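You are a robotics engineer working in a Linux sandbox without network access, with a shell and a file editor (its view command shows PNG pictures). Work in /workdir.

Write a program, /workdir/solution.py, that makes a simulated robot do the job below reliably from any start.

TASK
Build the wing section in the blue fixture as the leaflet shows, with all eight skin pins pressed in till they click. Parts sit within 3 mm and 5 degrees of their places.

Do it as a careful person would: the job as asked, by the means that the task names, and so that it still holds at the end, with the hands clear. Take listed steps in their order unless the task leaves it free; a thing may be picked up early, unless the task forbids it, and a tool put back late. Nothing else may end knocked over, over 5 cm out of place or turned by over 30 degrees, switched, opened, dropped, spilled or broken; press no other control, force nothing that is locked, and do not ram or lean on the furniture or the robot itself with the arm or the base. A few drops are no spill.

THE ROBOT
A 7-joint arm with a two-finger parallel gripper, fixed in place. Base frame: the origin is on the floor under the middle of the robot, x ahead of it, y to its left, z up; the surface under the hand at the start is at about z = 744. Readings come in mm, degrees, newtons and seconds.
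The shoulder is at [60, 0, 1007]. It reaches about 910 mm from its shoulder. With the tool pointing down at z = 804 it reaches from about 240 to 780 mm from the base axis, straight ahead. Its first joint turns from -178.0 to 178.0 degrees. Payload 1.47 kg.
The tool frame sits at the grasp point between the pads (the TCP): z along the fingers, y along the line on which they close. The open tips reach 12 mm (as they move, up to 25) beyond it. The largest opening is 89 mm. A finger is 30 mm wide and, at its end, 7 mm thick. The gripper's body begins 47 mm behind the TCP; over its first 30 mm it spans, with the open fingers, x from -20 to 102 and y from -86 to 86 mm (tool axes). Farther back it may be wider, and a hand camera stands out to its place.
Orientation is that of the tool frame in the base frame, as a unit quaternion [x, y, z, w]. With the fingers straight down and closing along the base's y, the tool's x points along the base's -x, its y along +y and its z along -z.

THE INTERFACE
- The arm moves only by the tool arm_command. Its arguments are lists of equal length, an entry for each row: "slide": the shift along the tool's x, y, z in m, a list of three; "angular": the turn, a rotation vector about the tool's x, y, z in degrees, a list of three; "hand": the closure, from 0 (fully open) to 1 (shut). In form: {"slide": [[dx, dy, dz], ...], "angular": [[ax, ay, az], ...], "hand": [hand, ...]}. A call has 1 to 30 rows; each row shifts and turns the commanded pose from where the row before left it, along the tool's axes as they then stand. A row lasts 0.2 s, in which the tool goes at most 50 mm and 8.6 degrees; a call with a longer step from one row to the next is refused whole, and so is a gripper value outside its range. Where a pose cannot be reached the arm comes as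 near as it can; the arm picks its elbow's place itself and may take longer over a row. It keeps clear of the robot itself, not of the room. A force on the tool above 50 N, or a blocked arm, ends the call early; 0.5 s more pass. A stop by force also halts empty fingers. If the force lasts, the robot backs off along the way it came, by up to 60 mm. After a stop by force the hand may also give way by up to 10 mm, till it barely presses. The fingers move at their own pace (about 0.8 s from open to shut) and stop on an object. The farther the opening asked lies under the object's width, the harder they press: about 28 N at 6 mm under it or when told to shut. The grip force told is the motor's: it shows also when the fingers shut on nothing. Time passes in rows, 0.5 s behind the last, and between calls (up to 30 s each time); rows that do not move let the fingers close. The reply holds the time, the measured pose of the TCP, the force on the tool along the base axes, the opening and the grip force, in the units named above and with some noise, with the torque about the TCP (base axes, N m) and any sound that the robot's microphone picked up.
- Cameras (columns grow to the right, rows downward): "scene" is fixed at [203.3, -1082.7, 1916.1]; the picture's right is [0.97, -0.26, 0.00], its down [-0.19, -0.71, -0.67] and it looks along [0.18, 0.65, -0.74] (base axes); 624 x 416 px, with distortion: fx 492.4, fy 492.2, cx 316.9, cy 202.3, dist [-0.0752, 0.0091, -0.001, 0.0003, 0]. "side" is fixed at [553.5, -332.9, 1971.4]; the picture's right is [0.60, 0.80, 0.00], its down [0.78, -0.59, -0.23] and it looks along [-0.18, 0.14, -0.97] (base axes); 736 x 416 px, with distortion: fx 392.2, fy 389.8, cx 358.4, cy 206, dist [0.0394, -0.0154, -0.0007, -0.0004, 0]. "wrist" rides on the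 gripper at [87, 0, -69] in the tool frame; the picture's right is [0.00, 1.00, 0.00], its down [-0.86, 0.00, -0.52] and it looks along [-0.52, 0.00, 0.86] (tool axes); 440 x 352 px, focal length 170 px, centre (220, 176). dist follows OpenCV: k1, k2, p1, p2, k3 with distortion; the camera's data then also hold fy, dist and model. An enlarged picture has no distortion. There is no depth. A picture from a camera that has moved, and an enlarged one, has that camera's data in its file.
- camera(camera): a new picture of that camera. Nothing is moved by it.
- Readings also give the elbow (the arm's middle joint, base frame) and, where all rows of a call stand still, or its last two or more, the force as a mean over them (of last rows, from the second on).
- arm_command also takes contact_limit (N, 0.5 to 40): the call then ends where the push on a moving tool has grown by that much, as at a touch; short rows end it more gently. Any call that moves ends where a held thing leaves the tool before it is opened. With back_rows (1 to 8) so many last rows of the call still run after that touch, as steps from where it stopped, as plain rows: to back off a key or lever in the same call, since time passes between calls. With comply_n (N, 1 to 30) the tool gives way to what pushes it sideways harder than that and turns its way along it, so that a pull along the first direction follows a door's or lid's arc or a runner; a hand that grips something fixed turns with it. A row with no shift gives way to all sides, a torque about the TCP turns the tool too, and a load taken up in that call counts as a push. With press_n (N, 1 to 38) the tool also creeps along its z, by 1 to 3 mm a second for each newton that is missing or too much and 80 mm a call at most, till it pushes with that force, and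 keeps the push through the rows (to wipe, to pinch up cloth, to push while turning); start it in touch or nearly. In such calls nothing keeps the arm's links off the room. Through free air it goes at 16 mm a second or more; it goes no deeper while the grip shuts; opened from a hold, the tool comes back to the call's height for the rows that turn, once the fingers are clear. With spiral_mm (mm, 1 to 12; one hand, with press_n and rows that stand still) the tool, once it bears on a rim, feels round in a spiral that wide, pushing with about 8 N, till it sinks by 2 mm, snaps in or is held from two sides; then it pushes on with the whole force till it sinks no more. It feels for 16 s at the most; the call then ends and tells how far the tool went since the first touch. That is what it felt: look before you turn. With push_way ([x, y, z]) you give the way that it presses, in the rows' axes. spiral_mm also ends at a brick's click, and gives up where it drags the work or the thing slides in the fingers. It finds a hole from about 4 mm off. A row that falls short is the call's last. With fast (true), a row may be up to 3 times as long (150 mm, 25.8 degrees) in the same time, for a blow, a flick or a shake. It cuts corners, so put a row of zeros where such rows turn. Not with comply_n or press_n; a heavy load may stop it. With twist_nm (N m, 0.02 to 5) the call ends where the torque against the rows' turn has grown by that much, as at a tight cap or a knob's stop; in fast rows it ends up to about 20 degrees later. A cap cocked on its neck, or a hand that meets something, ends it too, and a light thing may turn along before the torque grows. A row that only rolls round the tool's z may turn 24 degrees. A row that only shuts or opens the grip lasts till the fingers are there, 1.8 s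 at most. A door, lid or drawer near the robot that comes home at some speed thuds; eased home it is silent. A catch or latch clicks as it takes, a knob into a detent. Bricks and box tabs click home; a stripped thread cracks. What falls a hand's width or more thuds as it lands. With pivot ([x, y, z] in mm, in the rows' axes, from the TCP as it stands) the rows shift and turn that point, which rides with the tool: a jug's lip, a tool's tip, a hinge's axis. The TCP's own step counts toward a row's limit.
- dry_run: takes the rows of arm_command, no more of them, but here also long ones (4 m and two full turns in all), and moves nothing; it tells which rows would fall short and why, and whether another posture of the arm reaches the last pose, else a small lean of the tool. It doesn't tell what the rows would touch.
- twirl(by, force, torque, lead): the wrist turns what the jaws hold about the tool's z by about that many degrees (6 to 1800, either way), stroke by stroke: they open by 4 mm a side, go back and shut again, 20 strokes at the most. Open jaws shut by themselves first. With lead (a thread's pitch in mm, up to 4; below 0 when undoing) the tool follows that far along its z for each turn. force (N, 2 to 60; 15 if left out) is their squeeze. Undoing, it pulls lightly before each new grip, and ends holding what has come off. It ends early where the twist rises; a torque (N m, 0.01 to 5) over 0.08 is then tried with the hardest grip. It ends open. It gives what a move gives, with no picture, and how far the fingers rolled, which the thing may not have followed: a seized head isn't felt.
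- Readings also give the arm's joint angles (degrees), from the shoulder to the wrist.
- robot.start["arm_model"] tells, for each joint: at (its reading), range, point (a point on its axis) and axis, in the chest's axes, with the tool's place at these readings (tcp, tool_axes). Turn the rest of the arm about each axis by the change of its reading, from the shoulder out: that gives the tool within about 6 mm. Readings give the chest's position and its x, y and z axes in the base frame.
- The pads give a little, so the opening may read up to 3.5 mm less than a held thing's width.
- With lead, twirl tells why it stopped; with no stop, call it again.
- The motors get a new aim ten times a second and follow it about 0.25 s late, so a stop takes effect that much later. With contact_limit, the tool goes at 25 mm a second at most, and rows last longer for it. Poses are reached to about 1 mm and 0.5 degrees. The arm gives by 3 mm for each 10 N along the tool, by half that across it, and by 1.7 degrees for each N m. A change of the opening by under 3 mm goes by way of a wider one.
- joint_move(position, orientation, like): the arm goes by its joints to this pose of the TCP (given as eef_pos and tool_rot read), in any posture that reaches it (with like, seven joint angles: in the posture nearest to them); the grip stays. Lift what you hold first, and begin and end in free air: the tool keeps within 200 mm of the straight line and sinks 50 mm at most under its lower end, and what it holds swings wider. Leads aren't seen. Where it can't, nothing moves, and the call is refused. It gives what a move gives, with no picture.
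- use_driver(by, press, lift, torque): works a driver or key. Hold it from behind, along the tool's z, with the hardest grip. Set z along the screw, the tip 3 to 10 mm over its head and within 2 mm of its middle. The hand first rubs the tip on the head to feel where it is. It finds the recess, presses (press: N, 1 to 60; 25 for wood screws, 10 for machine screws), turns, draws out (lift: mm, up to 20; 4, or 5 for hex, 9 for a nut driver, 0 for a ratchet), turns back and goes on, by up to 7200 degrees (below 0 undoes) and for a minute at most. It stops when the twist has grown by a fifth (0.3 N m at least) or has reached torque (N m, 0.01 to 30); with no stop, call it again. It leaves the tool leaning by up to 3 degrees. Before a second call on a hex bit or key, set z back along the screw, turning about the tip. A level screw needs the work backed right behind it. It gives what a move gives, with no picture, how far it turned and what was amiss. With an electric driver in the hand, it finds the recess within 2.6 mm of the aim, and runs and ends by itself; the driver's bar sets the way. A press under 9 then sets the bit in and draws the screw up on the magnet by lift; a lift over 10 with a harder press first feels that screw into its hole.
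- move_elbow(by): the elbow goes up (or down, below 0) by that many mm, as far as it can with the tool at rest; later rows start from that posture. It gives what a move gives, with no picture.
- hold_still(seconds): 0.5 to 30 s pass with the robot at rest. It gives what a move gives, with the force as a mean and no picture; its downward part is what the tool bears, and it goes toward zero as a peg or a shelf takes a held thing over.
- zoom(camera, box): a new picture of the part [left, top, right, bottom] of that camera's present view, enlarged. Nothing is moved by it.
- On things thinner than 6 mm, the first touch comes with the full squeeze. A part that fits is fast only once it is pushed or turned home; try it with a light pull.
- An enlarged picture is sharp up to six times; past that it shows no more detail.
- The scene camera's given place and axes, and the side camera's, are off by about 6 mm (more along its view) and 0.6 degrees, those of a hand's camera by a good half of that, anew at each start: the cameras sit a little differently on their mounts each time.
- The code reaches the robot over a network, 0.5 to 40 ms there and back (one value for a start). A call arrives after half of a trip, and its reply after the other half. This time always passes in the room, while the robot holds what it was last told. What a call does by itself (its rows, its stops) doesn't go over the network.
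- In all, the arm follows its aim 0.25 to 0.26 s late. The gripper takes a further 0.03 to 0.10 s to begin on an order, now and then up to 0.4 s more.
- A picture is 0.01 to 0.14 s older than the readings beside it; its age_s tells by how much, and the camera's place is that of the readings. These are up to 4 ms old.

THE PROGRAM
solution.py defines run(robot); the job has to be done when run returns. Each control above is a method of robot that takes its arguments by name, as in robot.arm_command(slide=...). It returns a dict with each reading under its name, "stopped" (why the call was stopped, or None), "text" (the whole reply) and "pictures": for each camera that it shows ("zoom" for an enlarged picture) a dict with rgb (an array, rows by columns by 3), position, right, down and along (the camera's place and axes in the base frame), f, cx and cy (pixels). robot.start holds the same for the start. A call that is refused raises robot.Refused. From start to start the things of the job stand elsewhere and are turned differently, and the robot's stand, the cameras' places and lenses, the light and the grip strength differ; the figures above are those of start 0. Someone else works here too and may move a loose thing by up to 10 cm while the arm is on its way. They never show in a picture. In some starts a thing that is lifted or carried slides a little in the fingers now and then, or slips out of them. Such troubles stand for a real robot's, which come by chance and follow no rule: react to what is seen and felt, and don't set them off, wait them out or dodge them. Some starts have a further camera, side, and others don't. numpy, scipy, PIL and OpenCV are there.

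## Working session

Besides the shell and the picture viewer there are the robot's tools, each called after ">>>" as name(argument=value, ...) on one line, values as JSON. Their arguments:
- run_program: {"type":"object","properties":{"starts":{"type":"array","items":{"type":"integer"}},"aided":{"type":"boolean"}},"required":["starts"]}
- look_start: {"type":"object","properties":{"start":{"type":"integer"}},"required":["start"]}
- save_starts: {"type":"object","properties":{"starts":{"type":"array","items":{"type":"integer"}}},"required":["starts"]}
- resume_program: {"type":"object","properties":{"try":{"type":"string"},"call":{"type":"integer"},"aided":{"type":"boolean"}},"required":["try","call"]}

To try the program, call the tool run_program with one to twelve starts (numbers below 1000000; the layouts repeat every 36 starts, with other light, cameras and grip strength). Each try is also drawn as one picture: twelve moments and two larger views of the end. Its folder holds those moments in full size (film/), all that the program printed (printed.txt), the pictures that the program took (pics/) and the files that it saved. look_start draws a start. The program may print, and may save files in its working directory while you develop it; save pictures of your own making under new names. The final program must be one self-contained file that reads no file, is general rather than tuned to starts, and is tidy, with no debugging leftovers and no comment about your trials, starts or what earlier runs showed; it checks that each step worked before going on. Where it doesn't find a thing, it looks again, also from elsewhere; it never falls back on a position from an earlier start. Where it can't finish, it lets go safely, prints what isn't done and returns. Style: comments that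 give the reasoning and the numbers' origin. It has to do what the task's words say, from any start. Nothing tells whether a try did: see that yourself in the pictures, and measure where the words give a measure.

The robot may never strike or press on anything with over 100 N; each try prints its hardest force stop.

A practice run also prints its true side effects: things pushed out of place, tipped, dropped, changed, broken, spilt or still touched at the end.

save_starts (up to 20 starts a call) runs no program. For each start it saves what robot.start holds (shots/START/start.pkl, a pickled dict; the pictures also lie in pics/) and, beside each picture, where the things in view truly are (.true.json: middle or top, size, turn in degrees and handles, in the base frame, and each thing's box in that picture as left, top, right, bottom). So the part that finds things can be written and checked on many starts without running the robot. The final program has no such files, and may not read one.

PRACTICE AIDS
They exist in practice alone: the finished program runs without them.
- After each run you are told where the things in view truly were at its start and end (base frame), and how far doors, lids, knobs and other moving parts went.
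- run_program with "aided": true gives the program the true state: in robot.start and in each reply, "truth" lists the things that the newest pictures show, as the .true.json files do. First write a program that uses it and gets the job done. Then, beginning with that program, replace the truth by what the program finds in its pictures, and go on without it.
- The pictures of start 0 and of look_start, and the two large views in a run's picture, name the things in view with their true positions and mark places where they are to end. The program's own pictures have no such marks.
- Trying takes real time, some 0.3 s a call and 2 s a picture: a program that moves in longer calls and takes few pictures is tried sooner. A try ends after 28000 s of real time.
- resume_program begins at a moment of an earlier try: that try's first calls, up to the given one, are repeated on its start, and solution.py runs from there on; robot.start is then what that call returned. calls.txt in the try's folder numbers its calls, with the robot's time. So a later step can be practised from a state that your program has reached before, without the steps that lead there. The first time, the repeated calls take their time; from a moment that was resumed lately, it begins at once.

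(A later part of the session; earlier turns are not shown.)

```bash
cd /workdir; ls; wc -l src/*; cat dev/build.sh; cat src/00_head.py src/10_geometry.py src/20_models.py
```

```text
dev
old
pics
runs
shots
solution.py
src
start0
   16 src/00_head.py
  150 src/10_geometry.py
  215 src/20_models.py
  346 src/30_vision.py
  123 src/40_arm.py
  310 src/50_scene.py
  618 src/60_job.py
 1778 total
#!/bin/bash
cd /workdir
if [ "$1" = final ]; then for f in src/*.py; do cat $f; echo; echo; done | grep -v '#DEV' | python3 -c "
import sys,re; s=sys.stdin.read(); sys.stdout.write(re.sub(r'\n{4,}','\n\n\n',s).rstrip()+'\n')" > solution.py
else for f in src/*.py dev/devtools.py $1; do cat $f; echo; echo; done > solution.py; fi
python3 -c "import time;t=time.time();import solution;print('ok',round(time.time()-t,1))"; wc -l solution.py
"""Builds the leaflet's wing section in the blue fixture: five ribs, two spars, two stringers, the skin, eight pins.

Everything is located by fitting edge models of the kit to pictures of the hand camera. The camera is calibrated
on the fixture first, so that its errors cancel between the place where a part is taken and its seat. Each part
is measured where it lies and again in the fingers, is lowered by touch, and is inspected before the next one.
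A part that was moved or has slipped is searched for and taken as it lies.
"""
from copy import copy
from functools import lru_cache
from itertools import islice, product

import cv2
import numpy as np
from numpy.linalg import inv, norm
from scipy import ndimage
from scipy.spatial.transform import Rotation
# ---------------------------------------------------------------- poses and shapes
# Lengths are in mm and angles in degrees. A pose is a 4 x 4 matrix.


def pose(p=(0, 0, 0), R=None):
    T = np.eye(4)
    T[:3, 3] = p
    if R is not None:
        T[:3, :3] = R
    return T


def shift(x=0.0, y=0.0, z=0.0):
    return pose((x, y, z))


def turn(axis, angle):
    T, c, s = np.eye(4), np.cos(np.radians(angle)), np.sin(np.radians(angle))
    i, j = {"x": (1, 2), "y": (2, 0), "z": (0, 1)}[axis]
    T[i, i], T[i, j], T[j, i], T[j, j] = c, -s, s, c
    return T


def nudge(d):
    """The pose for a shift d[:3] and a rotation vector d[3:]; also for many at once."""
    T = np.zeros(d.shape[:-1] + (4, 4))
    T[..., :3, :3] = Rotation.from_rotvec(d[..., 3:].reshape(-1, 3), degrees=True).as_matrix().reshape(d.shape[:-1] + (3, 3))
    T[..., :3, 3], T[..., 3, 3] = d[..., :3], 1
    return T


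def offset(A, B):
    """Shift and rotation vector that lead from pose A to pose B, in A's axes."""
    D = inv(A) @ B
    return np.r_[D[:3, 3], Rotation.from_matrix(D[:3, :3]).as_rotvec(degrees=True)]


def apply(T, points):
    return np.asarray(points, float) @ T[:3, :3].T + T[:3, 3]


def heading(v):
    return np.degrees(np.arctan2(v[..., 1], v[..., 0]))


def slant(v):
    """The angle between a unit vector and the vertical."""
    return np.degrees(np.arccos(np.clip(v[..., 2], -1, 1)))


def level(T):
    """The level frame at a pose's origin, with the same heading."""
    return pose(T[:3, 3]) @ turn("z", heading(T[:, 0]))


def unit(v):
    return v / np.maximum(norm(v, axis=-1, keepdims=True), 1e-9)


def frame_along(p, z):
    """Some frame at p with this z axis."""
    x = unit(np.cross(np.eye(3)[np.argmin(abs(z))], z))
    return pose(p, np.c_[x, np.cross(z, x), z])


def circle(u, v, r, n=20):
    a = np.arange(n) * 2 * np.pi / n
    return np.c_[u + r * np.cos(a), v + r * np.sin(a)]


def prism(outline, axis, lo, hi, taper=1.0):
    """Faces (corners, normal) and edges (two ends, two normals) of an outline drawn out along an axis."""
    flat = np.array(outline, float)
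    ends = [np.insert(flat, axis, lo, axis=1), np.insert(taper * flat, axis, hi, axis=1)]
    e = np.eye(3)[axis]
    sides = unit(np.cross(np.roll(ends[0], -1, 0) - ends[0], ends[1] - ends[0]))
    sides *= np.sign(np.sum(sides * (ends[0] - ends[0].mean(0)) * norm(np.roll(flat, -1, 0) - flat, axis=1)[:, None]))
    faces, edges = [(ends[0], -e), (ends[1], e)], []
    for i, n in enumerate(sides):
        j = (i + 1) % len(flat)
        faces.append((np.array([ends[0][i], ends[0][j], ends[1][j], ends[1][i]]), n))
        edges += [(ends[0][i], ends[0][j], n, -e), (ends[1][i], ends[1][j], n, e),
                  (ends[0][i], ends[1][i], n, sides[i - 1])]
    return faces, edges


def box(x0, x1, y0, y1, z0, z1):
    return prism([(x0, y0), (x1, y0), (x1, y1), (x0, y1)], 2, z0, z1)


def cone(z0, z1, r0, r1, n=14):
    return prism(circle(0, 0, r0, n), 2, z0, z1, r1 / r0)


def mark(outline, axis, level, side=1):
    """A line drawn on a face, such as a hole's rim: edges without faces."""
    ring = np.insert(np.array(outline, float), axis, level, axis=1)
    n = side * np.eye(3)[axis]
    return [], [(a, b, n, n) for a, b in zip(ring, np.roll(ring, -1, 0))]


def placed(pieces, T):
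    """The same (colour, prism) pairs, moved to the pose T."""
    R = T[:3, :3]
    return [(colour, ([(apply(T, corners), R @ n) for corners, n in faces],
                      [(apply(T, a), apply(T, b), R @ n1, R @ n2) for a, b, n1, n2 in edges]))
            for colour, (faces, edges) in pieces]


PAINTS = (None, "blue", "green", "gold", "orange", "red", "white", "grey", "polished", "black")
SKYWARD = 0.6  # a polished face looks grey only if its normal points up this much; otherwise it mirrors the bench


class Shape:
    """A body as the camera sees it: its faces, and points along its edges."""

    def __init__(self, pieces, step=4.0):
        """pieces: (colour, prism) pairs; a piece without a colour only hides what lies behind it."""
        faces = [(corners, n, PAINTS.index(colour)) for colour, (faces, _) in pieces for corners, n in faces]
        self.corners = np.vstack([corners for corners, _, _ in faces])
        self.starts = np.cumsum([0] + [len(corners) for corners, _, _ in faces])
        self.normals, self.paints = np.array([n for _, n, _ in faces]), np.array([colour for _, _, colour in faces])
        rows, colours = [], []
        for colour, (_, edges) in pieces:
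            for a, b, n1, n2 in edges if colour else []:
                count = max(1, round(norm(b - a) / step))
                for s in (np.arange(count) + 0.5) / count:
                    rows.append((a + s * (b - a), unit(b - a), n1, n2))
                    colours.append(colour)
        self.points, self.tangents, self.n1, self.n2 = np.array(rows).reshape(-1, 4, 3).transpose(1, 0, 2)
        self.colours = np.array(colours)
        bend = np.sum(self.n1 * self.n2, 1)
        self.distinct = (bend < 0.87) | (bend > 0.9999)  # a bend of over 30 degrees, or a drawn line

    def outline(self, k, C, up):
        """Of the edge points k, at the pose or poses C in a camera's frame whose vertical is `up`: their places,
        whether they bound the body's colour, whether both their faces show, and the way out of the colour."""
        R = np.swapaxes(C[..., :3, :3], -1, -2)
        Q, N1, N2 = self.points[k] @ R + C[..., None, :3, 3], self.n1[k] @ R, self.n2[k] @ R
        front1, front2 = np.sum(Q * N1, -1) < 0, np.sum(Q * N2, -1) < 0
        matt = self.colours[k] != "polished"
        plain1, plain2 = front1 & (matt | (N1 @ up > SKYWARD)), front2 & (matt | (N2 @ up > SKYWARD))
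        out = np.where((front1 & front2)[..., None], np.where(plain1[..., None], N2, N1), N1 + N2)
        return Q, plain1 != plain2, front1, front2, out

    def placed(self, T):
        moved = copy(self)
        moved.corners, moved.points = apply(T, self.corners), apply(T, self.points)
        moved.normals, moved.tangents, moved.n1, moved.n2 = (v @ T[:3, :3].T for v in (self.normals, self.tangents, self.n1, self.n2))
        return moved
# ---------------------------------------------------------------- the kit
# All sizes were measured in close-up pictures. The fixture's frame lies on top of its plate, midway
# between the dowels: x runs from the ribs' noses (the brass bar's side) to their tails, y along the span.

STATIONS = (-96, -48, 0, 48, 96)  # the combs' slots
HOLES = (-72, -24, 24, 72)  # the pin holes along a spar
PLATE = [("blue", box(-109.6, 131.6, -149.5, 149.5, -12, 0))]
PLATE += [("blue", prism([(s * 123.2, 0), (s * 148, 0), (s * 148, 50), (s * 125.9, 50), (s * 123.2, 47.3)], 0, -31.9, 31.9))
          for s in (-1, 1)]
TEETH = [("grey", prism([(a, 0), (b, 0), (b, 8), (b - 1.3, 11.8), (a + 1.3, 11.8), (a, 8)], 0, x - 7.9, x + 7.9))
         for x in (-60, 60) for a, b in zip((-115,) + tuple(y + 3.7 for y in STATIONS), tuple(y - 3.7 for y in STATIONS) + (115,))]
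FIXTURE = Shape(PLATE + TEETH + [(None, box(-39, -29, -116, 116, 0, 7))], step=5)


def notch(x, half, floor):
    """A notch in a rib's top edge, with its lead-in chamfers, from tail to nose."""
    return [(x + half + 1.45, 50), (x + half, 48), (x + half, floor), (x - half, floor), (x - half, 48), (x - half - 1.45, 50)]


RIB_OUTLINE = ([(-102.8, 16), (-99.8, 6.7), (-94.6, 1.9), (-88, 0), (-39.6, 0), (-39.6, 8.7), (-28.4, 8.7), (-28.4, 0),
                (127.8, 0), (127.8, 5), (117, 17), (103, 29.5), (85.6, 42.2)]
               + notch(60, 7.5, 32) + notch(20, 6.4, 38) + notch(-20, 6.4, 38) + notch(-60, 7.5, 32)
               + [(-81.7, 45.8), (-94, 36.9), (-100.8, 25.8)])
RIB_HOLES = ((-84, 20.7, 8.4), (0, 21, 10.3), (39, 21, 10.3), (90, 17, 8.4))
RIB_BODY = [("green", prism(RIB_OUTLINE, 1, -2.95, 2.95))]
RIB_BODY += [("green", mark(circle(*hole, n=12), 1, 2.95 * s, s)) for hole in RIB_HOLES for s in (-1, 1)]

SPAR_OUTLINE = [(-122, 36), (-122, 0)] + [(x + dx, z) for x in STATIONS for dx, z in ((-3.5, 0), (-3.5, 18), (3.5, 18), (3.5, 0))]
SPAR_OUTLINE += [(122, 0), (122, 36)]
SPAR_BODY = [("polished", prism(SPAR_OUTLINE, 1, -7.05, 7.05))] + [("polished", mark(circle(x, 0, 2.5, 8), 2, 36)) for x in HOLES]

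STRINGER_BODY = [("gold", box(-122, 122, -6, 6, -6, 6))]

SKIN_OUTLINE = [(s * x, s * y) for s in (-1, 1) for x, y in ((122, -69), (122, -18), (148, -12), (148, 12), (122, 18), (122, 69))]
SKIN_BODY = [("white", prism(SKIN_OUTLINE, 2, 0, 3)), ("red", prism(circle(0, 0, 10.9), 2, 3, 27))]
SKIN_BODY += [("white", mark(circle(x, y, 2.6, 8), 2, 3)) for x in HOLES for y in (-60, 60)]
SKIN_BODY += [("white", mark(circle(x, 0, 3.5, 10), 2, 3)) for x in (-136, 136)]

# A pin's origin is its shoulder, which ends up on the skin.
PIN_BODY = [("grey", cone(-13.9, -10.8, 0.7, 2)), ("grey", cone(-10.8, 0, 2, 2)), ("orange", cone(0, 26.1, 5.95, 5.95, 20)),
            ("orange", cone(26.1, 28.1, 5.95, 4.35)), ("grey", cone(28.1, 34.1, 3, 3)), ("grey", cone(34.1, 36.7, 4.45, 4.45))]

# The rib rack and the pin bar have their origins on the bench; SLOTS and SOCKETS are what stands in them.
SLOTS = [shift(0, y, 8) for y in (-68, -34, 0, 34, 68)]
TEETH_TOP = 21.5
RACK_BODY = [("white", box(-79.6, 99.8, -83.9, 83.9, 0, 8))]
RACK_BODY += [("white", box(x - 7.9, x + 7.9, max(y - 13.5, -84), min(y + 13.5, 84), 8, TEETH_TOP))
              for x in (-60, 80) for y in (-85, -51, -17, 17, 51, 85)]
SOCKETS = [shift(36 * (i - 3.5), 0, 20.3) for i in range(8)]
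BAR_BODY = [("white", box(-146, 146, -14, 14, 0, 20.3))]
RACK, BAR = Shape(RACK_BODY), Shape(BAR_BODY)
BENCH = Shape([(None, box(-1500, 1500, -1500, 1500, -10, 0))])
DOWELS = Shape([(None, prism(circle(0, y, 3, 8), 2, 50, 64)) for y in (-136, 136)])
# The leaflet's board, 420 x 300, leans back by 30 degrees from its front edge (the origin).
STAND = Shape([("white", prism([(0, 0), (0, 5), (148, 266), (175, 266), (175, 0)], 1, -210, 210))], step=10)


def tip_depth(gap):
    """How far the finger tips reach beyond the TCP: they swing on 55 mm links, from 25 to 12 when wide open."""
    return np.sqrt(55 ** 2 - (gap / 2 - 8.85) ** 2) - 30


@lru_cache(maxsize=None)
def hand_shape(gap):
    """The gripper in the tool's frame: finger plates, the narrower links behind them, the body and the wrist."""
    g, tip, wide = gap / 2, tip_depth(gap), 53 + 0.37 * gap
    pieces = [box(-30, 30, -wide, wide, -90, -47), box(-38, 38, -wide, wide, -160, -90), box(-50, 50, -50, 50, -300, -160)]
    link = [(g, tip - 7), (g + 13.5, tip - 7), (g + 14, tip - 35), (g + 18, tip - 48), (wide, -47), (g, -47)]
    for s in (-1, 1):
        pieces += [box(-15.5, 15.5, s * g, s * (g + 7.5), tip - 40, tip), prism([(s * y, z) for y, z in link], 0, -10, 10)]
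    return Shape([("black", piece) for piece in pieces], step=3)


CAMERA_HOUSING = Shape([("black", box(70, 102, -25, 25, -100, -58))], step=6)


def hand_points(T, gap):
    """Points all over the hand at the pose T, to test its room with."""
    return apply(T, np.vstack([hand_shape(round(gap)).points, CAMERA_HOUSING.points]))


def fingers_down(width=0):
    """The tool's pose with the tips at the origin, when the fingers are that far apart."""
    return turn("x", 180) @ shift(z=-tip_depth(width))


class Grip:
    """A way to hold a part: the tool's pose T in the part's frame, and the width between the pads."""

    def __init__(self, T, width, cost, sink=0, drag=False):
        self.T, self.width, self.cost = T, width, cost
        self.start, self.span = T, width  # the pose that the open hand comes to, and what lies between its fingers
        self.steepest = 63  # how far from the vertical the hand may lean
        self.sink = sink  # it goes this much deeper if nothing stops it
        self.drag = drag  # too weak or too far off balance to lift the part


def top_grips(x, floor, yaw, width, cost, tilts=(0, 10, -10, 20, -20, 30, -30), drag=False):
    """Grips from above: the pads are at x along the part and reach down to the height `floor`.

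    The camera is on the part's +x side before the turn by yaw. Tilted grips reach farther.
    """
    return [Grip(shift(x, 0, floor + 15.5 * abs(np.sin(np.radians(tilt)))) @ turn("z", yaw) @ turn("y", tilt) @ fingers_down(width),
                 width, cost, drag=drag) for tilt in tilts]


def rolled_grips(x, top, width, cost, most, tilts):
    """Grips that come down at an angle to a part's sides and turn it about its bottom edge as they shut.

    They stand up a part that leans; the pads slide readily, as their friction cone is only about 20 degrees wide.
    The open tips must pass the top edge by `overlap`.
    """
    grips = []
    for roll, overlap in ((12, 22), (12, 14), (22, 14), (30, 12), (30, 7), (40, 12), (40, 7)):
        if roll > most:
            break
        span = width * np.cos(np.radians(roll)) + 2 * top * np.sin(np.radians(roll))
        floor = top * np.cos(np.radians(roll)) - overlap - (25 - tip_depth(span + 7))
        for yaw, side in ((0, 1), (0, -1), (180, 1), (180, -1)):
            for grip in top_grips(x, floor, yaw, width, cost + roll / 6 + 12 / overlap + (yaw > 0) * np.sign(x) / 2, tilts):
                grip.start, grip.span = turn("x", side * roll) @ grip.T, span
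                grip.steepest = 63 if roll < 25 else 40  # a part that lies flatter is pushed away instead
                grips.append(grip)
    return grips


def corner_grip(T, tilt, width, cost):
    """A grip for a part that has fallen over with T's x axis down; the pads' corners reach down to T's origin.

    The fingers lean by `tilt` from the part's own vertical, so they can both take it and stand it up.
    """
    return Grip(T @ turn("y", -tilt) @ shift(-15.5) @ turn("z", 180) @ fingers_down(width), width, cost, sink=2)


def side_grips(x, half, width, cost, tilts=(0, 25, -25), drag=False):
    """Grips across the height of a part that lies on its side, the tips 1 mm short of the bench."""
    return [Grip(shift(0, 0, width / 2) @ turn("x", 90 * s) @ grip.T, width, cost, drag=drag)
            for s in (1, -1) for yaw in (0, 180) for grip in top_grips(x, 1 - half, yaw, width, cost, tilts)]


class Kind:
    """What the program knows about one sort of part."""

    def __init__(self, name, body, colour, grips, handles, seats, turns, lead, top, early=0.0, rolls=(0,), axis=0, step=3.0):
        self.name, self.shape, self.colour = name, Shape(body, step), colour
        self.grips = grips  # to put it in with
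        self.handles = handles  # only to move it about on the bench
        self.seats = seats  # in the fixture's frame
        self.turns = [turn("z", a) for a in turns]  # turns about the vertical that leave it the same
        self.rolls, self.axis = rolls, axis  # the same about its long axis (0: x, 2: z)
        self.lead = lead  # from first meeting its guides to its seat
        self.top = top  # where it can be pressed on
        self.early = early  # it stands by itself this far above its seat and can be pushed home from there
        self.proof = 0.5 if axis else 0.6  # a fit that scores more is real; a pin's few edge points score less
        self.middle = self.shape.points[self.shape.colours == colour].mean(0)
        self.ridge = np.array([(x, 0, top) for x in (range(-100, 101, 2) if axis == 0 else [0])])


def rib_kind():
    """Held 25 mm behind its middle, a rib shows its tail to the camera. Lying flat, it can be held by the middle tooth."""
    grips = [grip for x, floor, cost in ((25, 24, 0), (5, 24, 1), (45, 24, 1), (-15, 24, 1.5), (-40, 24, 2), (25, 39, 3),
                                         (-15, 39, 4), (70, 14, 4), (-78, 14, 5), (100, 8, 7))
             for yaw in (0, 180) for grip in top_grips(x, floor, yaw, 6, cost + yaw / 180)]
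    grips += [grip for x, top, cost in ((25, 50, 0), (0, 50, 0.5), (-25, 50, 1), (-85, 42, 4), (100, 36, 6))
              for grip in rolled_grips(x, top, 6, cost + 1, 22, (0, 15, -15))]
    grips += [corner_grip(shift(0, s * depth, 39.5 + (5 + depth) * np.tan(np.radians(tilt))) @ turn("z", 90 * s), tilt, 27.2, cost)
              for s in (1, -1) for depth, tilt, cost in ((2, 30, 2), (2, 40, 2.5), (0, 50, 4.5))]
    handles = [grip for x in (10, 0, 25, -15, 40, -30, 54, -44, 68, -58) for grip in side_grips(x, 3, 50, ((x - 10) / 25) ** 2)]
    return Kind("rib", RIB_BODY, "green", grips, handles, [shift(0, y, 0) for y in STATIONS], (0,), lead=12, top=50)


def spar_kind():
    """At 24 mm from the middle the fingers go down between two ribs and the camera sees the spar's end.

    From about 70 mm off the middle its weight begins to turn it between the pads.
    """
    grips = [grip for x in range(-78, 79, 6) for floor in (10, 19) for s in (1, -1)
             for grip in top_grips(x, floor, 90 - 90 * s, 14, (x / 40) ** 2 + (s * x < 20) + (floor - 10) / 10)]
    grips += [grip for x in (-72, -48, -24, 0, 24, 48, 72) for grip in rolled_grips(x, 36, 14, (x / 40) ** 2, 40, (0, 15, -15, 30, -30))]
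    handles = [grip for x in (0, 24, -24, 48, -48) for grip in side_grips(x, 7, 36, (x / 24) ** 2)]
    handles += [grip for x in (-124, -110, -90, -70, 70, 90, 110, 124) for grip in side_grips(x, 7, 36, 6 + abs(x) / 50, drag=True)]
    handles += [grip for x in (-112, -96, -48, 0, 48, 96, 112) for floor in (10, 29) for yaw in (0, 180)
                for grip in top_grips(x, floor, yaw, 14, abs(x) / 50 + floor / 15, (0, 25, -25), drag=True)]
    return Kind("spar", SPAR_BODY, "polished", grips, handles, [shift(x, 0, 14) @ turn("z", 90) for x in (60, -60)], (0, 180),
                lead=36, top=36, early=20)


def stringer_kind():
    grips = [grip for x in (-78, -66, -48, -24, 0, 24, 48, 66, 78) for s in (1, -1)
             for grip in top_grips(x, -3.5, 90 - 90 * s, 12, (x / 50) ** 2 + 2 * (s * x < 20))]
    handles = [grip for x in (-124, -112, -96, -48, 0, 48, 96, 112, 124) for floor in (-3.5, 3) for yaw in (0, 180)
               for grip in top_grips(x, floor, yaw, 12, abs(x) / 50 + 3 * (floor > 0), (0, 25, -25), drag=True)]
    return Kind("stringer", STRINGER_BODY, "gold", grips, handles, [shift(x, 0, 44) @ turn("z", 90) for x in (20, -20)], (0, 180),
                lead=12, top=6, rolls=(0, 90, 180, 270))


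def skin_kind():
    grips = [grip for yaw in range(0, 360, 30) for grip in top_grips(0, 7, yaw, 22, 0.5 * (yaw % 180 > 0))]
    return Kind("skin", SKIN_BODY, "white", grips, [], [shift(0, 0, 50) @ turn("z", 90)], (0, 180), lead=14, top=3, step=4)


def pin_kind():
    grips = [grip for yaw in range(0, 360, 45) for grip in top_grips(0, 5, yaw, 12, 0)]
    grips += [corner_grip(shift(5, 0, z), tilt, 12, 2) for tilt, z in ((30, 17), (40, 20))]
    # One that has rolled against something is taken near one end, or between both ends by the edge of the pads.
    ways = [(x, 0, 0, 0, 12, abs(x - 13) / 8) for x in (13, 24, 2, 33, -7)] + [(-19, 0, 0, 0, 4, 5), (47, 0, 0, 0, 9, 5)]
    ways += [(11.5, y, 90 + skew, 0, 51, 4 + abs(y) / 4 + abs(skew) / 5) for y in (0, 7, -7, 10, -10, 13, -13) for skew in (0, 12, -12)]
    ways += [(12, 0, yaw, tilt, width, cost) for yaw, width, cost in ((0, 12, 0), (90, 51, 4)) for tilt in (25, -25, 45, -45)]
    handles = [Grip(turn("y", -90) @ shift(x, y, -5) @ turn("z", yaw + half) @ turn("y", tilt) @ shift(-15.5 * np.sign(tilt))
                    @ fingers_down(width), width, cost) for x, y, yaw, tilt, width, cost in ways for half in (0, 180)]
    return Kind("pin", PIN_BODY, "orange", grips, handles, [shift(x, y, 53) for y in HOLES[::-1] for x in (60, -60)], range(0, 360, 45),
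                lead=14, top=37, early=4, rolls=range(0, 360, 2), axis=2, step=1.5)


STEPS = RIB, SPAR, STRINGER, SKIN, PIN = rib_kind(), spar_kind(), stringer_kind(), skin_kind(), pin_kind()  # the leaflet's order
```

```bash
cd /workdir; cat src/30_vision.py src/40_arm.py
```

```text
# ---------------------------------------------------------------- pictures

WOOD = np.array([0.20, -0.26])  # the bench top's ln(R/G) and ln(B/G) under neutral light


def ramp(x, lo, hi):
    return np.clip((x - lo) / (hi - lo), 0, 1)


def sample(image, uv):
    """The image at picture coordinates (pixel middles lie at whole numbers plus a half)."""
    at = (uv - 0.5).astype(np.float32)
    return cv2.remap(image, at[..., 0], at[..., 1], cv2.INTER_LINEAR, borderMode=cv2.BORDER_REPLICATE)


class Camera:
    """A camera at the pose T (x right, y down, z along the view)."""

    def __init__(self, T, f, centre, w, h, dist=None):
        self.T, self.f, self.centre, self.w, self.h, self.dist = T, f, np.array(centre), w, h, dist
        self.xs, self.ys = (np.arange(w) + 0.5 - centre[0]) / f, (np.arange(h)[:, None] + 0.5 - centre[1]) / f

    def pixels(self, Q):
        """Picture coordinates of points in the camera's frame."""
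        xy = Q[..., :2] / np.maximum(Q[..., 2:], 1e-3)
        if self.dist is not None:
            r2 = np.minimum(np.sum(xy ** 2, -1, keepdims=True), 1.5)
            xy = xy * (1 + self.dist[0] * r2 + self.dist[1] * r2 ** 2)
        return self.centre + self.f * xy

    def project(self, points):
        return self.pixels(apply(inv(self.T), points))

    def inside(self, uv, rim=0):
        return np.all((uv > rim) & (uv < np.array([self.w, self.h]) - rim), axis=-1)

    def on_level(self, uv, z):
        """Where the sight lines through these pixels meet the height z."""
        xy = (np.asarray(uv, float) - self.centre) / self.f
        rays = np.concatenate([xy, np.ones_like(xy[..., :1])], -1) @ self.T[:3, :3].T
        return self.T[:3, 3] + rays * (z - self.T[2, 3]) / rays[..., 2:]

    def render(self, bodies):
        """For each pixel, 1 / depth of the nearest face of these (shape, pose), and that face's paint (or -1)."""
        near = np.zeros((self.h, self.w), np.float32)
        paint = np.full((self.h, self.w), -1, np.int8)
        size = (self.w, self.h)
        for shape, T in bodies:
            C, first = inv(self.T) @ T, shape.starts[:-1]
            corners, normals = apply(C, shape.corners), shape.normals @ C[:3, :3].T
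            pixels, offsets = self.pixels(corners) - 0.5, np.sum(corners[first] * normals, 1)
            lo = np.clip(np.floor(np.minimum.reduceat(pixels, first)), 0, size).astype(int)
            hi = np.clip(np.ceil(np.maximum.reduceat(pixels, first)) + 1, 0, size).astype(int)
            paints = shape.paints * ((shape.paints != PAINTS.index("polished")) | (shape.normals @ T[2, :3] > SKYWARD))
            nearest, farthest = np.minimum.reduceat(corners[:, 2], first), np.maximum.reduceat(corners[:, 2], first)
            for i in np.flatnonzero((offsets < -1e-3) & (farthest > 10) & np.all(hi > lo, 1)):
                (u0, v0), (u1, v1), uv = lo[i], hi[i], pixels[first[i]:shape.starts[i + 1]]
                if nearest[i] < 10:  # cut off what lies behind the lens
                    Q, cut = corners[first[i]:shape.starts[i + 1]], []
                    for p, q in zip(Q, np.roll(Q, -1, 0)):
                        cut += [p] if p[2] >= 10 else []
                        cut += [p + (q - p) * (10 - p[2]) / (q[2] - p[2])] if (p[2] >= 10) != (q[2] >= 10) else []
                    uv = self.pixels(np.array(cut)) - 0.5
                cover = np.zeros((v1 - v0, u1 - u0), np.uint8)
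                cv2.fillPoly(cover, [((uv - lo[i]) * 16).astype(np.int32)], 1, shift=4)
                n = normals[i] / offsets[i]
                value = np.minimum(n[0] * self.xs[u0:u1] + (n[1] * self.ys[v0:v1] + n[2]), 1 / max(nearest[i], 10)) * cover
                wins = value > near[v0:v1, u0:u1]
                near[v0:v1, u0:u1][wins] = value[wins]
                paint[v0:v1, u0:u1][wins] = paints[i]
        return near, paint


class View(Camera):
    """One picture with its camera."""

    def __init__(self, picture, cast=None):
        self.rgb = picture["rgb"].astype(np.float32)
        self.smooth = cv2.GaussianBlur(self.rgb, (0, 0), 0.6)
        axes = np.array([picture["right"], picture["down"], picture["along"]], float).T
        super().__init__(pose(picture["position"], Rotation.from_matrix(axes).as_matrix()), picture["f"],
                         (picture["cx"], picture["cy"]), self.rgb.shape[1], self.rgb.shape[0], picture.get("dist"))
        # Ratios of the channels do not change with shade or exposure; the 4 calms the grain in the dark.
        logs = np.log(self.smooth + 4)
        self.chroma = logs[..., [0, 2]] - logs[..., [1]]
        self.cast = self.wood_cast() if cast is None else cast
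        self.hand = []  # (shape, pose) of the fingers and what they hold: they hide the scene
        self.maps = {}
        self.last_hidden = None, None

    def wood_cast(self):
        """The camera's colour cast, from the bench top that fills much of every picture."""
        wood = (norm(self.chroma - WOOD, axis=2) < 0.15) & (self.smooth[..., 1] > 90)
        return np.median(self.chroma[wood], 0) - WOOD if wood.sum() > 2000 else np.zeros(2)

    def colour(self, name):
        """For each pixel, from 0 to 1, how much it looks like that material."""
        if name not in self.maps:
            a, b = np.moveaxis(self.chroma - self.cast, 2, 0)
            light = self.smooth.max(2)
            rules = {
                "blue": lambda: ramp(b - a, 0.15, 0.35) * ramp(b, 0.08, 0.2),
                "green": lambda: ramp(-a, -0.02, 0.06) * ramp(-b, 0.1, 0.25),
                "gold": lambda: ramp(-b - 0.8 * a, 0.2, 0.36) * ramp(a, -0.04, 0.04),
                "orange": lambda: ramp(a + 0.4 * b, 0.15, 0.26) * ramp(-b, 0.1, 0.22),
                "red": lambda: ramp(a, 0.35, 0.6) * ramp(b, -0.28, -0.16),
                "white": lambda: ramp(np.hypot(a, b), 0.22, 0.12) * ramp(light, 40, 70),
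                "grey": lambda: ramp(b - a, -0.36, -0.24) * ramp(b - a, 0.35, 0.2) * ramp(a, -0.14, -0.08),
                "wood": lambda: ramp(np.hypot(a - WOOD[0], b - WOOD[1]), 0.2, 0.1),
            }
            rules["polished"] = rules["grey"]
            self.maps[name] = (rules[name]() * ramp(light, 20, 35)).astype(np.float32)
        return self.maps[name]

    def hidden(self, others):
        """1 / depth of these bodies and the hand, grown by a pixel."""
        bodies = list(others) + self.hand
        key = self.T.tobytes(), [T.tobytes() for _, T in bodies]
        if key != self.last_hidden[0]:
            self.last_hidden = key, cv2.dilate(self.render(bodies)[0], np.ones((3, 3)))
        return self.last_hidden[1]

    def cover(self, shape, T, others):
        """Of the pixels where the shape should show: how many have its colour, and how many there are."""
        near, paint = self.render([(shape, T)])
        shows = cv2.erode((near > self.hidden(others)).astype(np.uint8), np.ones((2, 2))) > 0
        counts = np.zeros(2)
        for number in set(shape.paints) - {0}:
            own = shows & (paint == number)
            counts += (self.colour(PAINTS[number])[own] > 0.3).sum(), own.sum()
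        return counts

    def evidence(self, colour, others):
        """Like colour(), but a neutral 0.5 where one of these bodies would look the same."""
        pale = ("white", "grey", "polished")
        alike = [0] + [PAINTS.index(name) for name in (pale if colour in pale else (colour,))]
        explained = cv2.dilate(np.isin(self.render(others)[1], alike).astype(np.uint8), np.ones((5, 5))) > 0
        return np.where(explained, np.minimum(self.colour(colour), 0.5), self.colour(colour)).astype(np.float32)

    def edges(self, shape, T, hidden, reach):
        """Match the shape's visible edges to the picture, searching `reach` pixels to each side.

        Gives the points' numbers, their normals in the picture, the places found and a weight.
        A wide search trusts only outlines where the part's colour ends; a narrow one takes the
        steepest step of any kind, which lies on the edge without the bias of a colour threshold.
        """
        C = inv(self.T) @ T
        Q, outline, front1, front2, out = shape.outline(slice(None), C, self.T[2, :3])
        fine = reach <= 2.5
        uv = self.pixels(Q)
        wanted = (front1 != front2) | (front1 & front2 & shape.distinct) if fine else outline
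        near = np.maximum(cv2.erode(self.render([(shape, T)])[0], np.ones((3, 3))), hidden)
        k = np.flatnonzero(wanted & (Q[:, 2] > 15) & self.inside(uv, 3))
        k = k[near[uv[k, 1].astype(int), uv[k, 0].astype(int)] * (Q[k, 2] - 3) < 1]
        along = self.pixels(Q[k] + shape.tangents[k] @ C[:3, :3].T) - uv[k]
        keep = norm(along, axis=1) > 0.25 * self.f / Q[k, 2]  # an edge seen end-on has no direction
        k, along = k[keep], unit(along[keep])
        if not len(k):
            return k, along, along, np.zeros(0)
        normal = along[:, ::-1] * (1, -1)
        outward = self.pixels(Q[k] + out[k]) - uv[k]
        normal *= np.where(np.sum(normal * outward, 1) < 0, -1, 1)[:, None]
        s = np.arange(-reach - 2, reach + 2.01, 0.5)
        lines = uv[k, None] + s[:, None] * normal[:, None]
        if fine:
            profile = sample(self.smooth, lines)
            step = norm(profile[:, 5:-3] - profile[:, 3:-5], axis=2) / 25
        else:
            profile = np.zeros(lines.shape[:2], np.float32)
            for name in set(shape.colours[k]):
                own = shape.colours[k] == name
                profile[own] = sample(self.colour(name), lines[own])
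            step = np.maximum(profile[:, :-8] + profile[:, 2:-6] - profile[:, 6:-2] - profile[:, 8:], 0)
        s = s[4:-4]
        best = np.argmax((step * (1 - 0.5 * (s / reach) ** 2))[:, 1:-1], 1) + 1
        lo, top, hi = (step[np.arange(len(k)), best + i] for i in (-1, 0, 1))
        found = s[best] + 0.5 * np.clip((lo - hi) / np.minimum(2 * (lo - 2 * top + hi), -1e-6), -1, 1)
        weight = ramp(top, 0.25, 1.2) * (abs(best - len(s) // 2) < len(s) // 2 - 1)
        return k, normal, uv[k] + found[:, None] * normal, weight


def fit(shape, T, views, free, others=(), search=(10, 5, 2.5, 2.5), eye=None):
    """Move a shape's pose T till its edges lie on those in the views.

    free: how far it may plausibly be off, as a shift and a turn about its own axes (0: known).
    With eye (the same for the camera on its mount) the views' poses are corrected as well.
    Gives the pose, how well the pictures bear it out (0 to 1, by edges and colour), and the camera's correction.
    """
    prior = 1 / np.maximum(np.r_[free, np.zeros(6) if eye is None else eye], 1e-4) ** 2
    hidden = [v.hidden(others) for v in views]
    moved, E, share = np.zeros(12), np.eye(4), 0.0
    for reach in search:
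        matches = [v.edges(shape, T, h, reach) for v, h in zip(views, hidden)]
        weight = np.concatenate([m[3] for m in matches])
        if weight.sum() < 4:  # a mirroring part may show no outline of its own colour, yet have sharp edges
            continue
        for scale in (reach, reach / 2, reach / 4, reach / 6):
            rows, errors = [], []
            for v, (k, normal, found, _) in zip(views, matches):
                C = inv(v.T) @ T
                Q = apply(C, shape.points[k])
                g = v.f / Q[:, 2:] * np.c_[normal, -np.sum(normal * Q[:, :2], 1) / Q[:, 2]]
                h = g @ C[:3, :3]
                rows.append(np.c_[h, np.radians(np.cross(shape.points[k], h)), -g, -np.radians(np.cross(Q, g))])
                errors.append(np.sum(normal * (found - v.pixels(Q)), 1))
            J, e = np.vstack(rows), np.concatenate(errors)
            w = weight / (1 + (e / scale) ** 2) ** 2 / max(scale, 0.8) ** 2  # outliers lose their say
            d = np.linalg.solve(J.T @ (w[:, None] * J) + np.diag(prior), J.T @ (w * e) - prior * moved)
            moved += d
            T, E = T @ nudge(d[:6]), E @ nudge(d[6:])
            for v in views if eye is not None else []:
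                v.T = v.T @ nudge(d[6:])
        share = np.mean((abs(e) < 0.8) & (weight > 0.2))
    coloured, showing = sum(v.cover(shape, T, others) for v in views)
    return T, (share + coloured / max(showing, 30)) / 2 * (weight.sum() >= 4), E


def scan(shape, colour, guesses, spread, views, others, keep=1):
    """A random search round some guesses, for where a fit would start too far off. Gives the best poses.

    It looks for outlines with the part's colour on the inside and another outside, in ever smaller steps.
    spread: how far a guess may be off, as a shift and a turn about its own axes.
    """
    k = np.flatnonzero(shape.colours == colour)
    k = np.random.default_rng(0).permutation(k)[:160]
    maps = [(v, v.evidence(colour, others), v.hidden(others)) for v in views]

    def contrast(poses, width):
        total = 0
        for view, evidence, hidden in maps:
            Q, outline, _, _, out = shape.outline(k, inv(view.T) @ poses, view.T[2, :3])
            inner, outer = view.pixels(Q - 1.5 * out), view.pixels(Q + width * out)
            shows = view.inside(inner) & (Q[..., 2] > 15) & (sample(hidden, inner) * (Q[..., 2] - 2) < 1)
            a, b = sample(evidence, inner), sample(evidence, outer)
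            total = total + np.sum(shows * outline * (a - 0.5 + 0.5 * a * (1 - 2 * b)), 1)
        return total

    rng, best = np.random.default_rng(0), np.array(guesses)
    for scale in (1, 0.7, 0.5, 0.35, 0.25, 0.17, 0.12, 0.08, 0.05, 0.03):
        d = rng.uniform(-1, 1, (len(best), max(40, 400 // len(best)), 6)) * spread * scale
        d *= rng.random(d.shape) < 0.6  # steps in only some of the freedoms succeed more often
        d[:, 0] = 0
        poses = best[:, None] @ nudge(d)
        scores = contrast(poses.reshape(-1, 4, 4), 1.5 + 3 * scale).reshape(len(best), -1)
        order = np.argsort(-scores.max(1))[:max(keep, int(0.8 * len(best)))]
        best = poses[order, scores[order].argmax(1)]
    return best[:keep]


def unexplained(views, colour, others, grid, heights):
    """The blobs of points in space that have this colour from all sides and belong to none of the other bodies."""
    v, u = np.mgrid[:grid.h, :grid.w] + 0.5
    points = np.array([grid.on_level(np.stack([u, v], -1), z) for z in heights], np.float32).reshape(-1, grid.w, 3)
    yes, no = np.zeros((2,) + points.shape[:2], np.int8)
    for view in views:
        Q = apply(inv(view.T), points)
        uv = view.pixels(Q)
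        shows = view.inside(uv) & (Q[..., 2] > 15) & (sample(view.hidden(others), uv) * Q[..., 2] < 1)
        evidence = sample(cv2.dilate(view.evidence(colour, others), np.ones((2, 2))), uv)
        yes += shows & (evidence > 0.6)
        no += shows & (evidence < 0.3)
    solid = (yes >= 2) & (yes >= 4 * no)
    shape = len(heights), grid.h, grid.w
    labels = ndimage.label(ndimage.maximum_filter(solid.reshape(shape), 3))[0].reshape(solid.shape)[solid]
    weight = np.bincount(labels, (yes[solid] - no[solid] - 1.0) ** 2)
    return [points[solid][labels == i].astype(float) for i in np.argsort(-weight)[:3] if weight[i] > 12]


def level_map(views, colour, grid, z, known=()):
    """How much each cell of a level plane looks like that colour, as a mean over the views that see it.

    A thing at that height shows at the same cells in all views, others are smeared out. Closer views count more.
    """
    v, u = np.mgrid[:grid.h, :grid.w] + 0.5
    points = grid.on_level(np.stack([u, v], -1), z)
    total, seen = np.zeros((2, grid.h, grid.w), np.float32)
    for view in views:
        Q = apply(inv(view.T), points)
        uv = view.pixels(Q)
        near = view.hidden(known)
        in_view = view.inside(uv) & (Q[..., 2] > 0) & (sample(near, uv) * Q[..., 2] < 1)
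        weight = in_view * view.f ** 2 / np.sum(Q ** 2, -1)
        total += weight * sample(view.colour(colour) * (near == 0), uv)
        seen += weight
    return total / np.maximum(seen, 1e-6)


def best_places(field, grid, z, outline, count):
    """The poses at which this outline, turned about the vertical, best covers the field and little around it."""
    cell = grid.T[2, 3] / grid.f
    r = int(norm(outline, axis=1).max() / cell) + 7
    x, y, w, h = cv2.boundingRect((field > 0.1).astype(np.uint8))
    field = field[y:y + h + 1, x:x + w + 1]
    best, best_yaw = np.full(field.shape, -1, np.float32), np.zeros(field.shape)
    for yaw in np.arange(0, 180, min(15, 180 / r)):
        inner = np.zeros((2 * r + 1, 2 * r + 1), np.uint8)
        xy = outline @ turn("z", yaw)[:2, :2].T @ grid.T[:2, :2] / cell + r
        cv2.fillPoly(inner, [np.round(xy * 16).astype(np.int32)], 1, shift=4)
        around = cv2.dilate(inner, cv2.getStructuringElement(cv2.MORPH_ELLIPSE, (9, 9))) - inner
        kernel = (inner / inner.sum() - around / around.sum()).astype(np.float32)
        score = cv2.filter2D(field, -1, kernel, borderType=cv2.BORDER_CONSTANT)
        best_yaw[score > best] = yaw
        best = np.maximum(best, score)
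    places = []
    while len(places) < count and best.max() > 0.04:
        v, u = np.unravel_index(np.argmax(best), best.shape)
        T = pose(grid.on_level([x + u + 0.5, y + v + 0.5], z)) @ turn("z", best_yaw[v, u])
        places.append(T)
        uv = grid.project(apply(T, np.c_[outline, np.zeros(len(outline))])) - (x, y)
        cv2.fillPoly(best, [uv.astype(np.int32)], -1)
        cv2.polylines(best, [uv.astype(np.int32)], True, -1, 5)
    return places


def from_above(T, x0, x1, y0, y1, cell):
    """A camera so far overhead that its pixels are a square grid on this part of the level frame T."""
    far = 1e6
    w, h = int((x1 - x0) / cell), int((y1 - y0) / cell)
    return Camera(T @ shift((x0 + x1) / 2, (y0 + y1) / 2, far) @ turn("x", 180), far / cell, (w / 2, h / 2), w, h)


def square(x, y, half):
    return x - half, x + half, y - half, y + half


def rectangle(x, y):
    return np.array([(-x, -y), (x, -y), (x, y), (-x, y)], float)


class Relief:
    """The heights of some bodies along the z axis of a frame: all that a hand can meet that comes down that way."""

    def __init__(self, bodies, frame, reach):
        self.grid = from_above(np.eye(4), -reach, reach, -reach, reach, 1)
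        self.to_frame, far = inv(frame), self.grid.T[2, 3]
        near = self.grid.render([(shape, self.to_frame @ T) for shape, T in bodies])[0].astype(float)
        self.grown = {0: (far - 1 / np.maximum(near, 0.5 / far)).astype(np.float32)}

    def room(self, points, margin):
        """How far these points could still sink with `margin` to spare sideways (below 0: they are too low)."""
        if margin not in self.grown:
            disc = cv2.getStructuringElement(cv2.MORPH_ELLIPSE, (2 * margin + 1,) * 2)
            self.grown[margin] = cv2.dilate(self.grown[0], disc)
        points = apply(self.to_frame, points)
        uv = np.clip(self.grid.centre + points[:, :2] * (1, -1), 0, self.grid.w - 1).astype(int)
        return np.min(points[:, 2] - self.grown[margin][uv[:, 1], uv[:, 0]])
# ---------------------------------------------------------------- the arm

FULL_GAP = 88.7  # what the open fingers read
PAD_GIVE = 3.5  # the opening may read this much under a held thing's width


class Setback(Exception):
    """A step went wrong in a way that a fresh look and another try may put right."""


class Arm:
    """The robot's controls in terms of poses.

    The commanded pose (aim) is tracked apart from the measured one: the joints stop up to 0.7 mm to
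    either side of it, and feeding that back would only add the errors up.
    """

    def __init__(self, robot):
        self.robot = robot
        start, model = robot.start, robot.start["arm_model"]
        chest = pose(start["chest position"], np.array(start["chest axes"], float).T)
        self.zero, self.limits = np.array(model["at"]), np.array(model["range"])
        self.pivots, self.axes = apply(chest, model["point"]), unit(np.array(model["axis"]) @ chest[:3, :3].T)
        self.home = chest @ pose(model["tcp"], Rotation.from_matrix(np.array(model["tool_axes"]).T).as_matrix())
        self.stretch = norm(self.pivots[3] - self.pivots[1]) + norm(self.pivots[5] - self.pivots[3])  # shoulder to wrist
        wrist = apply(inv(self.home), self.pivots[5])
        self.wrist_back, self.wrist_aside = -wrist[2], norm(wrist[:2])
        self.snapped = False  # set when the microphone picks up a pin's snap
        self.note(start)
        self.aim, self.closure = self.T, float(np.clip(1 - self.gap / FULL_GAP, 0, 1))

    def note(self, reply):
        self.T = pose(reply["eef_pos"], Rotation.from_quat(reply["tool_rot"]).as_matrix())
        self.force, self.gap = np.array(reply["contact_force"]), reply["finger_gap"]
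        self.joints, self.stopped, self.text = np.array(reply["joint angles"]), reply["stopped"], reply["text"]
        self.snapped |= any(line.startswith("heard") and ("snap" in line or "click" in line) for line in self.text.split("\n"))
        devnote(self, reply)  #DEV

    def forward(self, joints):
        """The tool's pose at these joint angles, with each joint's axis and a point on it."""
        turns = Rotation.from_rotvec(self.axes * (joints - self.zero)[:, None], degrees=True).as_matrix()
        T, axes, pivots = np.eye(4), [], []
        for R, axis, pivot in zip(turns, self.axes, self.pivots):
            axes.append(T[:3, :3] @ axis)
            pivots.append(apply(T, pivot))
            T = T @ pose(pivot - R @ pivot, R)
        return T @ self.home, np.array(axes), np.array(pivots)

    def outward(self, p):
        """The level direction from the first joint to this point."""
        return unit((p - self.pivots[0]) * (1, 1, 0))

    def posture(self, T):
        """Joint angles for a pose with the elbow straight up (third joint at 0), or None if out of reach."""
        azimuth = heading(self.outward(T[:3, 3]))
        q = np.array([azimuth, 0, 0, 80, 0, 80, azimuth - heading(T[:3, 1]) - 90])
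        free = [0, 1, 3, 4, 5, 6]
        for _ in range(30):
            at, axes, pivots = self.forward(q)
            error = np.r_[T[:3, 3] - at[:3, 3], 200 * Rotation.from_matrix(T[:3, :3] @ at[:3, :3].T).as_rotvec()]
            if abs(error).max() < 0.5:
                q[6] = (q[6] + 180) % 360 - 180
                return q if self.limits[6, 0] + 6 < q[6] < self.limits[6, 1] - 6 else None
            J = np.c_[np.cross(axes, at[:3, 3] - pivots), 200 * axes].T[:, free]
            step = np.degrees(np.linalg.solve(J.T @ J + 100 * np.eye(6), J.T @ error))
            q[free] += step * min(1, 20 / abs(step).max())
            q[:6] = np.clip(q[:6], self.limits[:6, 0] + 3, self.limits[:6, 1] - 3)
        return None

    def stretches_to(self, T):
        """Within the arm's length with 12 mm to spare (the model is good to 6), and not folded up against the robot."""
        wrist = apply(T, (0, 0, -self.wrist_back)) - self.pivots[1]
        distance = np.hypot(wrist @ T[:3, 2], norm(wrist @ T[:3, :2]) - self.wrist_aside)
        return wrist @ self.outward(T[:3, 3]) > 170 and distance < self.stretch - 12

    def reaches(self, T):
        return self.stretches_to(T) and self.posture(T) is not None

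    def swing(self, T, q):
        """Go by the joints; this also brings the elbow back up and makes the aim exact again."""
        try:
            self.note(self.robot.joint_move(position=T[:3, 3].tolist(), orientation=Rotation.from_matrix(T[:3, :3]).as_quat().tolist(),
                                            like=q.tolist()))
        except self.robot.Refused:
            devlog('REFUSED', T[:3, 3])  #DEV
            self.move(T, contact_limit=15)  # the straight way, by touch
            return
        self.aim = self.T if self.stopped else T

    def move(self, T, step=25.0, **options):
        """Go in a straight line, `step` mm or 5 degrees a row. Tells whether it got there."""
        start, d = self.aim, offset(self.aim, T)
        if norm(d) < 0.01:
            return True
        n = max(1, int(np.ceil(max(norm(d[:3]) / step, norm(d[3:]) / 5))))
        slide = [(nudge(d * i / n)[:3, :3].T @ d[:3] / n / 1000).tolist() for i in range(n)]
        for i in range(0, n, 30):
            rows = slide[i:i + 30]
            self.note(self.robot.arm_command(slide=rows, angular=[(d[3:] / n).tolist()] * len(rows),
                                             hand=[self.closure] * len(rows), **options))
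            if self.stopped:
                break
        if not self.stopped:
            self.aim = T
        elif "row's line" in self.text:  # a touch that was asked for leaves the aim on the line
            line = T[:3, 3] - start[:3, 3]
            self.aim = start @ nudge(d * np.clip((self.T[:3, 3] - start[:3, 3]) @ line / max(line @ line, 1e-9), 0, 1))
        else:
            self.aim = self.T
        return not self.stopped

    def rise(self, dz, **options):
        return self.move(shift(z=dz) @ self.aim, **options)

    def fingers(self, gap, rows=1):
        """Set the opening, in so many steps; 0 grips with full force."""
        before, self.closure = self.closure, float(np.clip(1 - gap / FULL_GAP, 0, 1))
        if before != self.closure:
            steps = np.linspace(before, self.closure, max(rows, 1) + 1)[1:].tolist()
            self.note(self.robot.arm_command(slide=[[0, 0, 0]] * len(steps), angular=[[0, 0, 0]] * len(steps), hand=steps))

    def wait(self, seconds):
        self.note(self.robot.hold_still(seconds=seconds))
```

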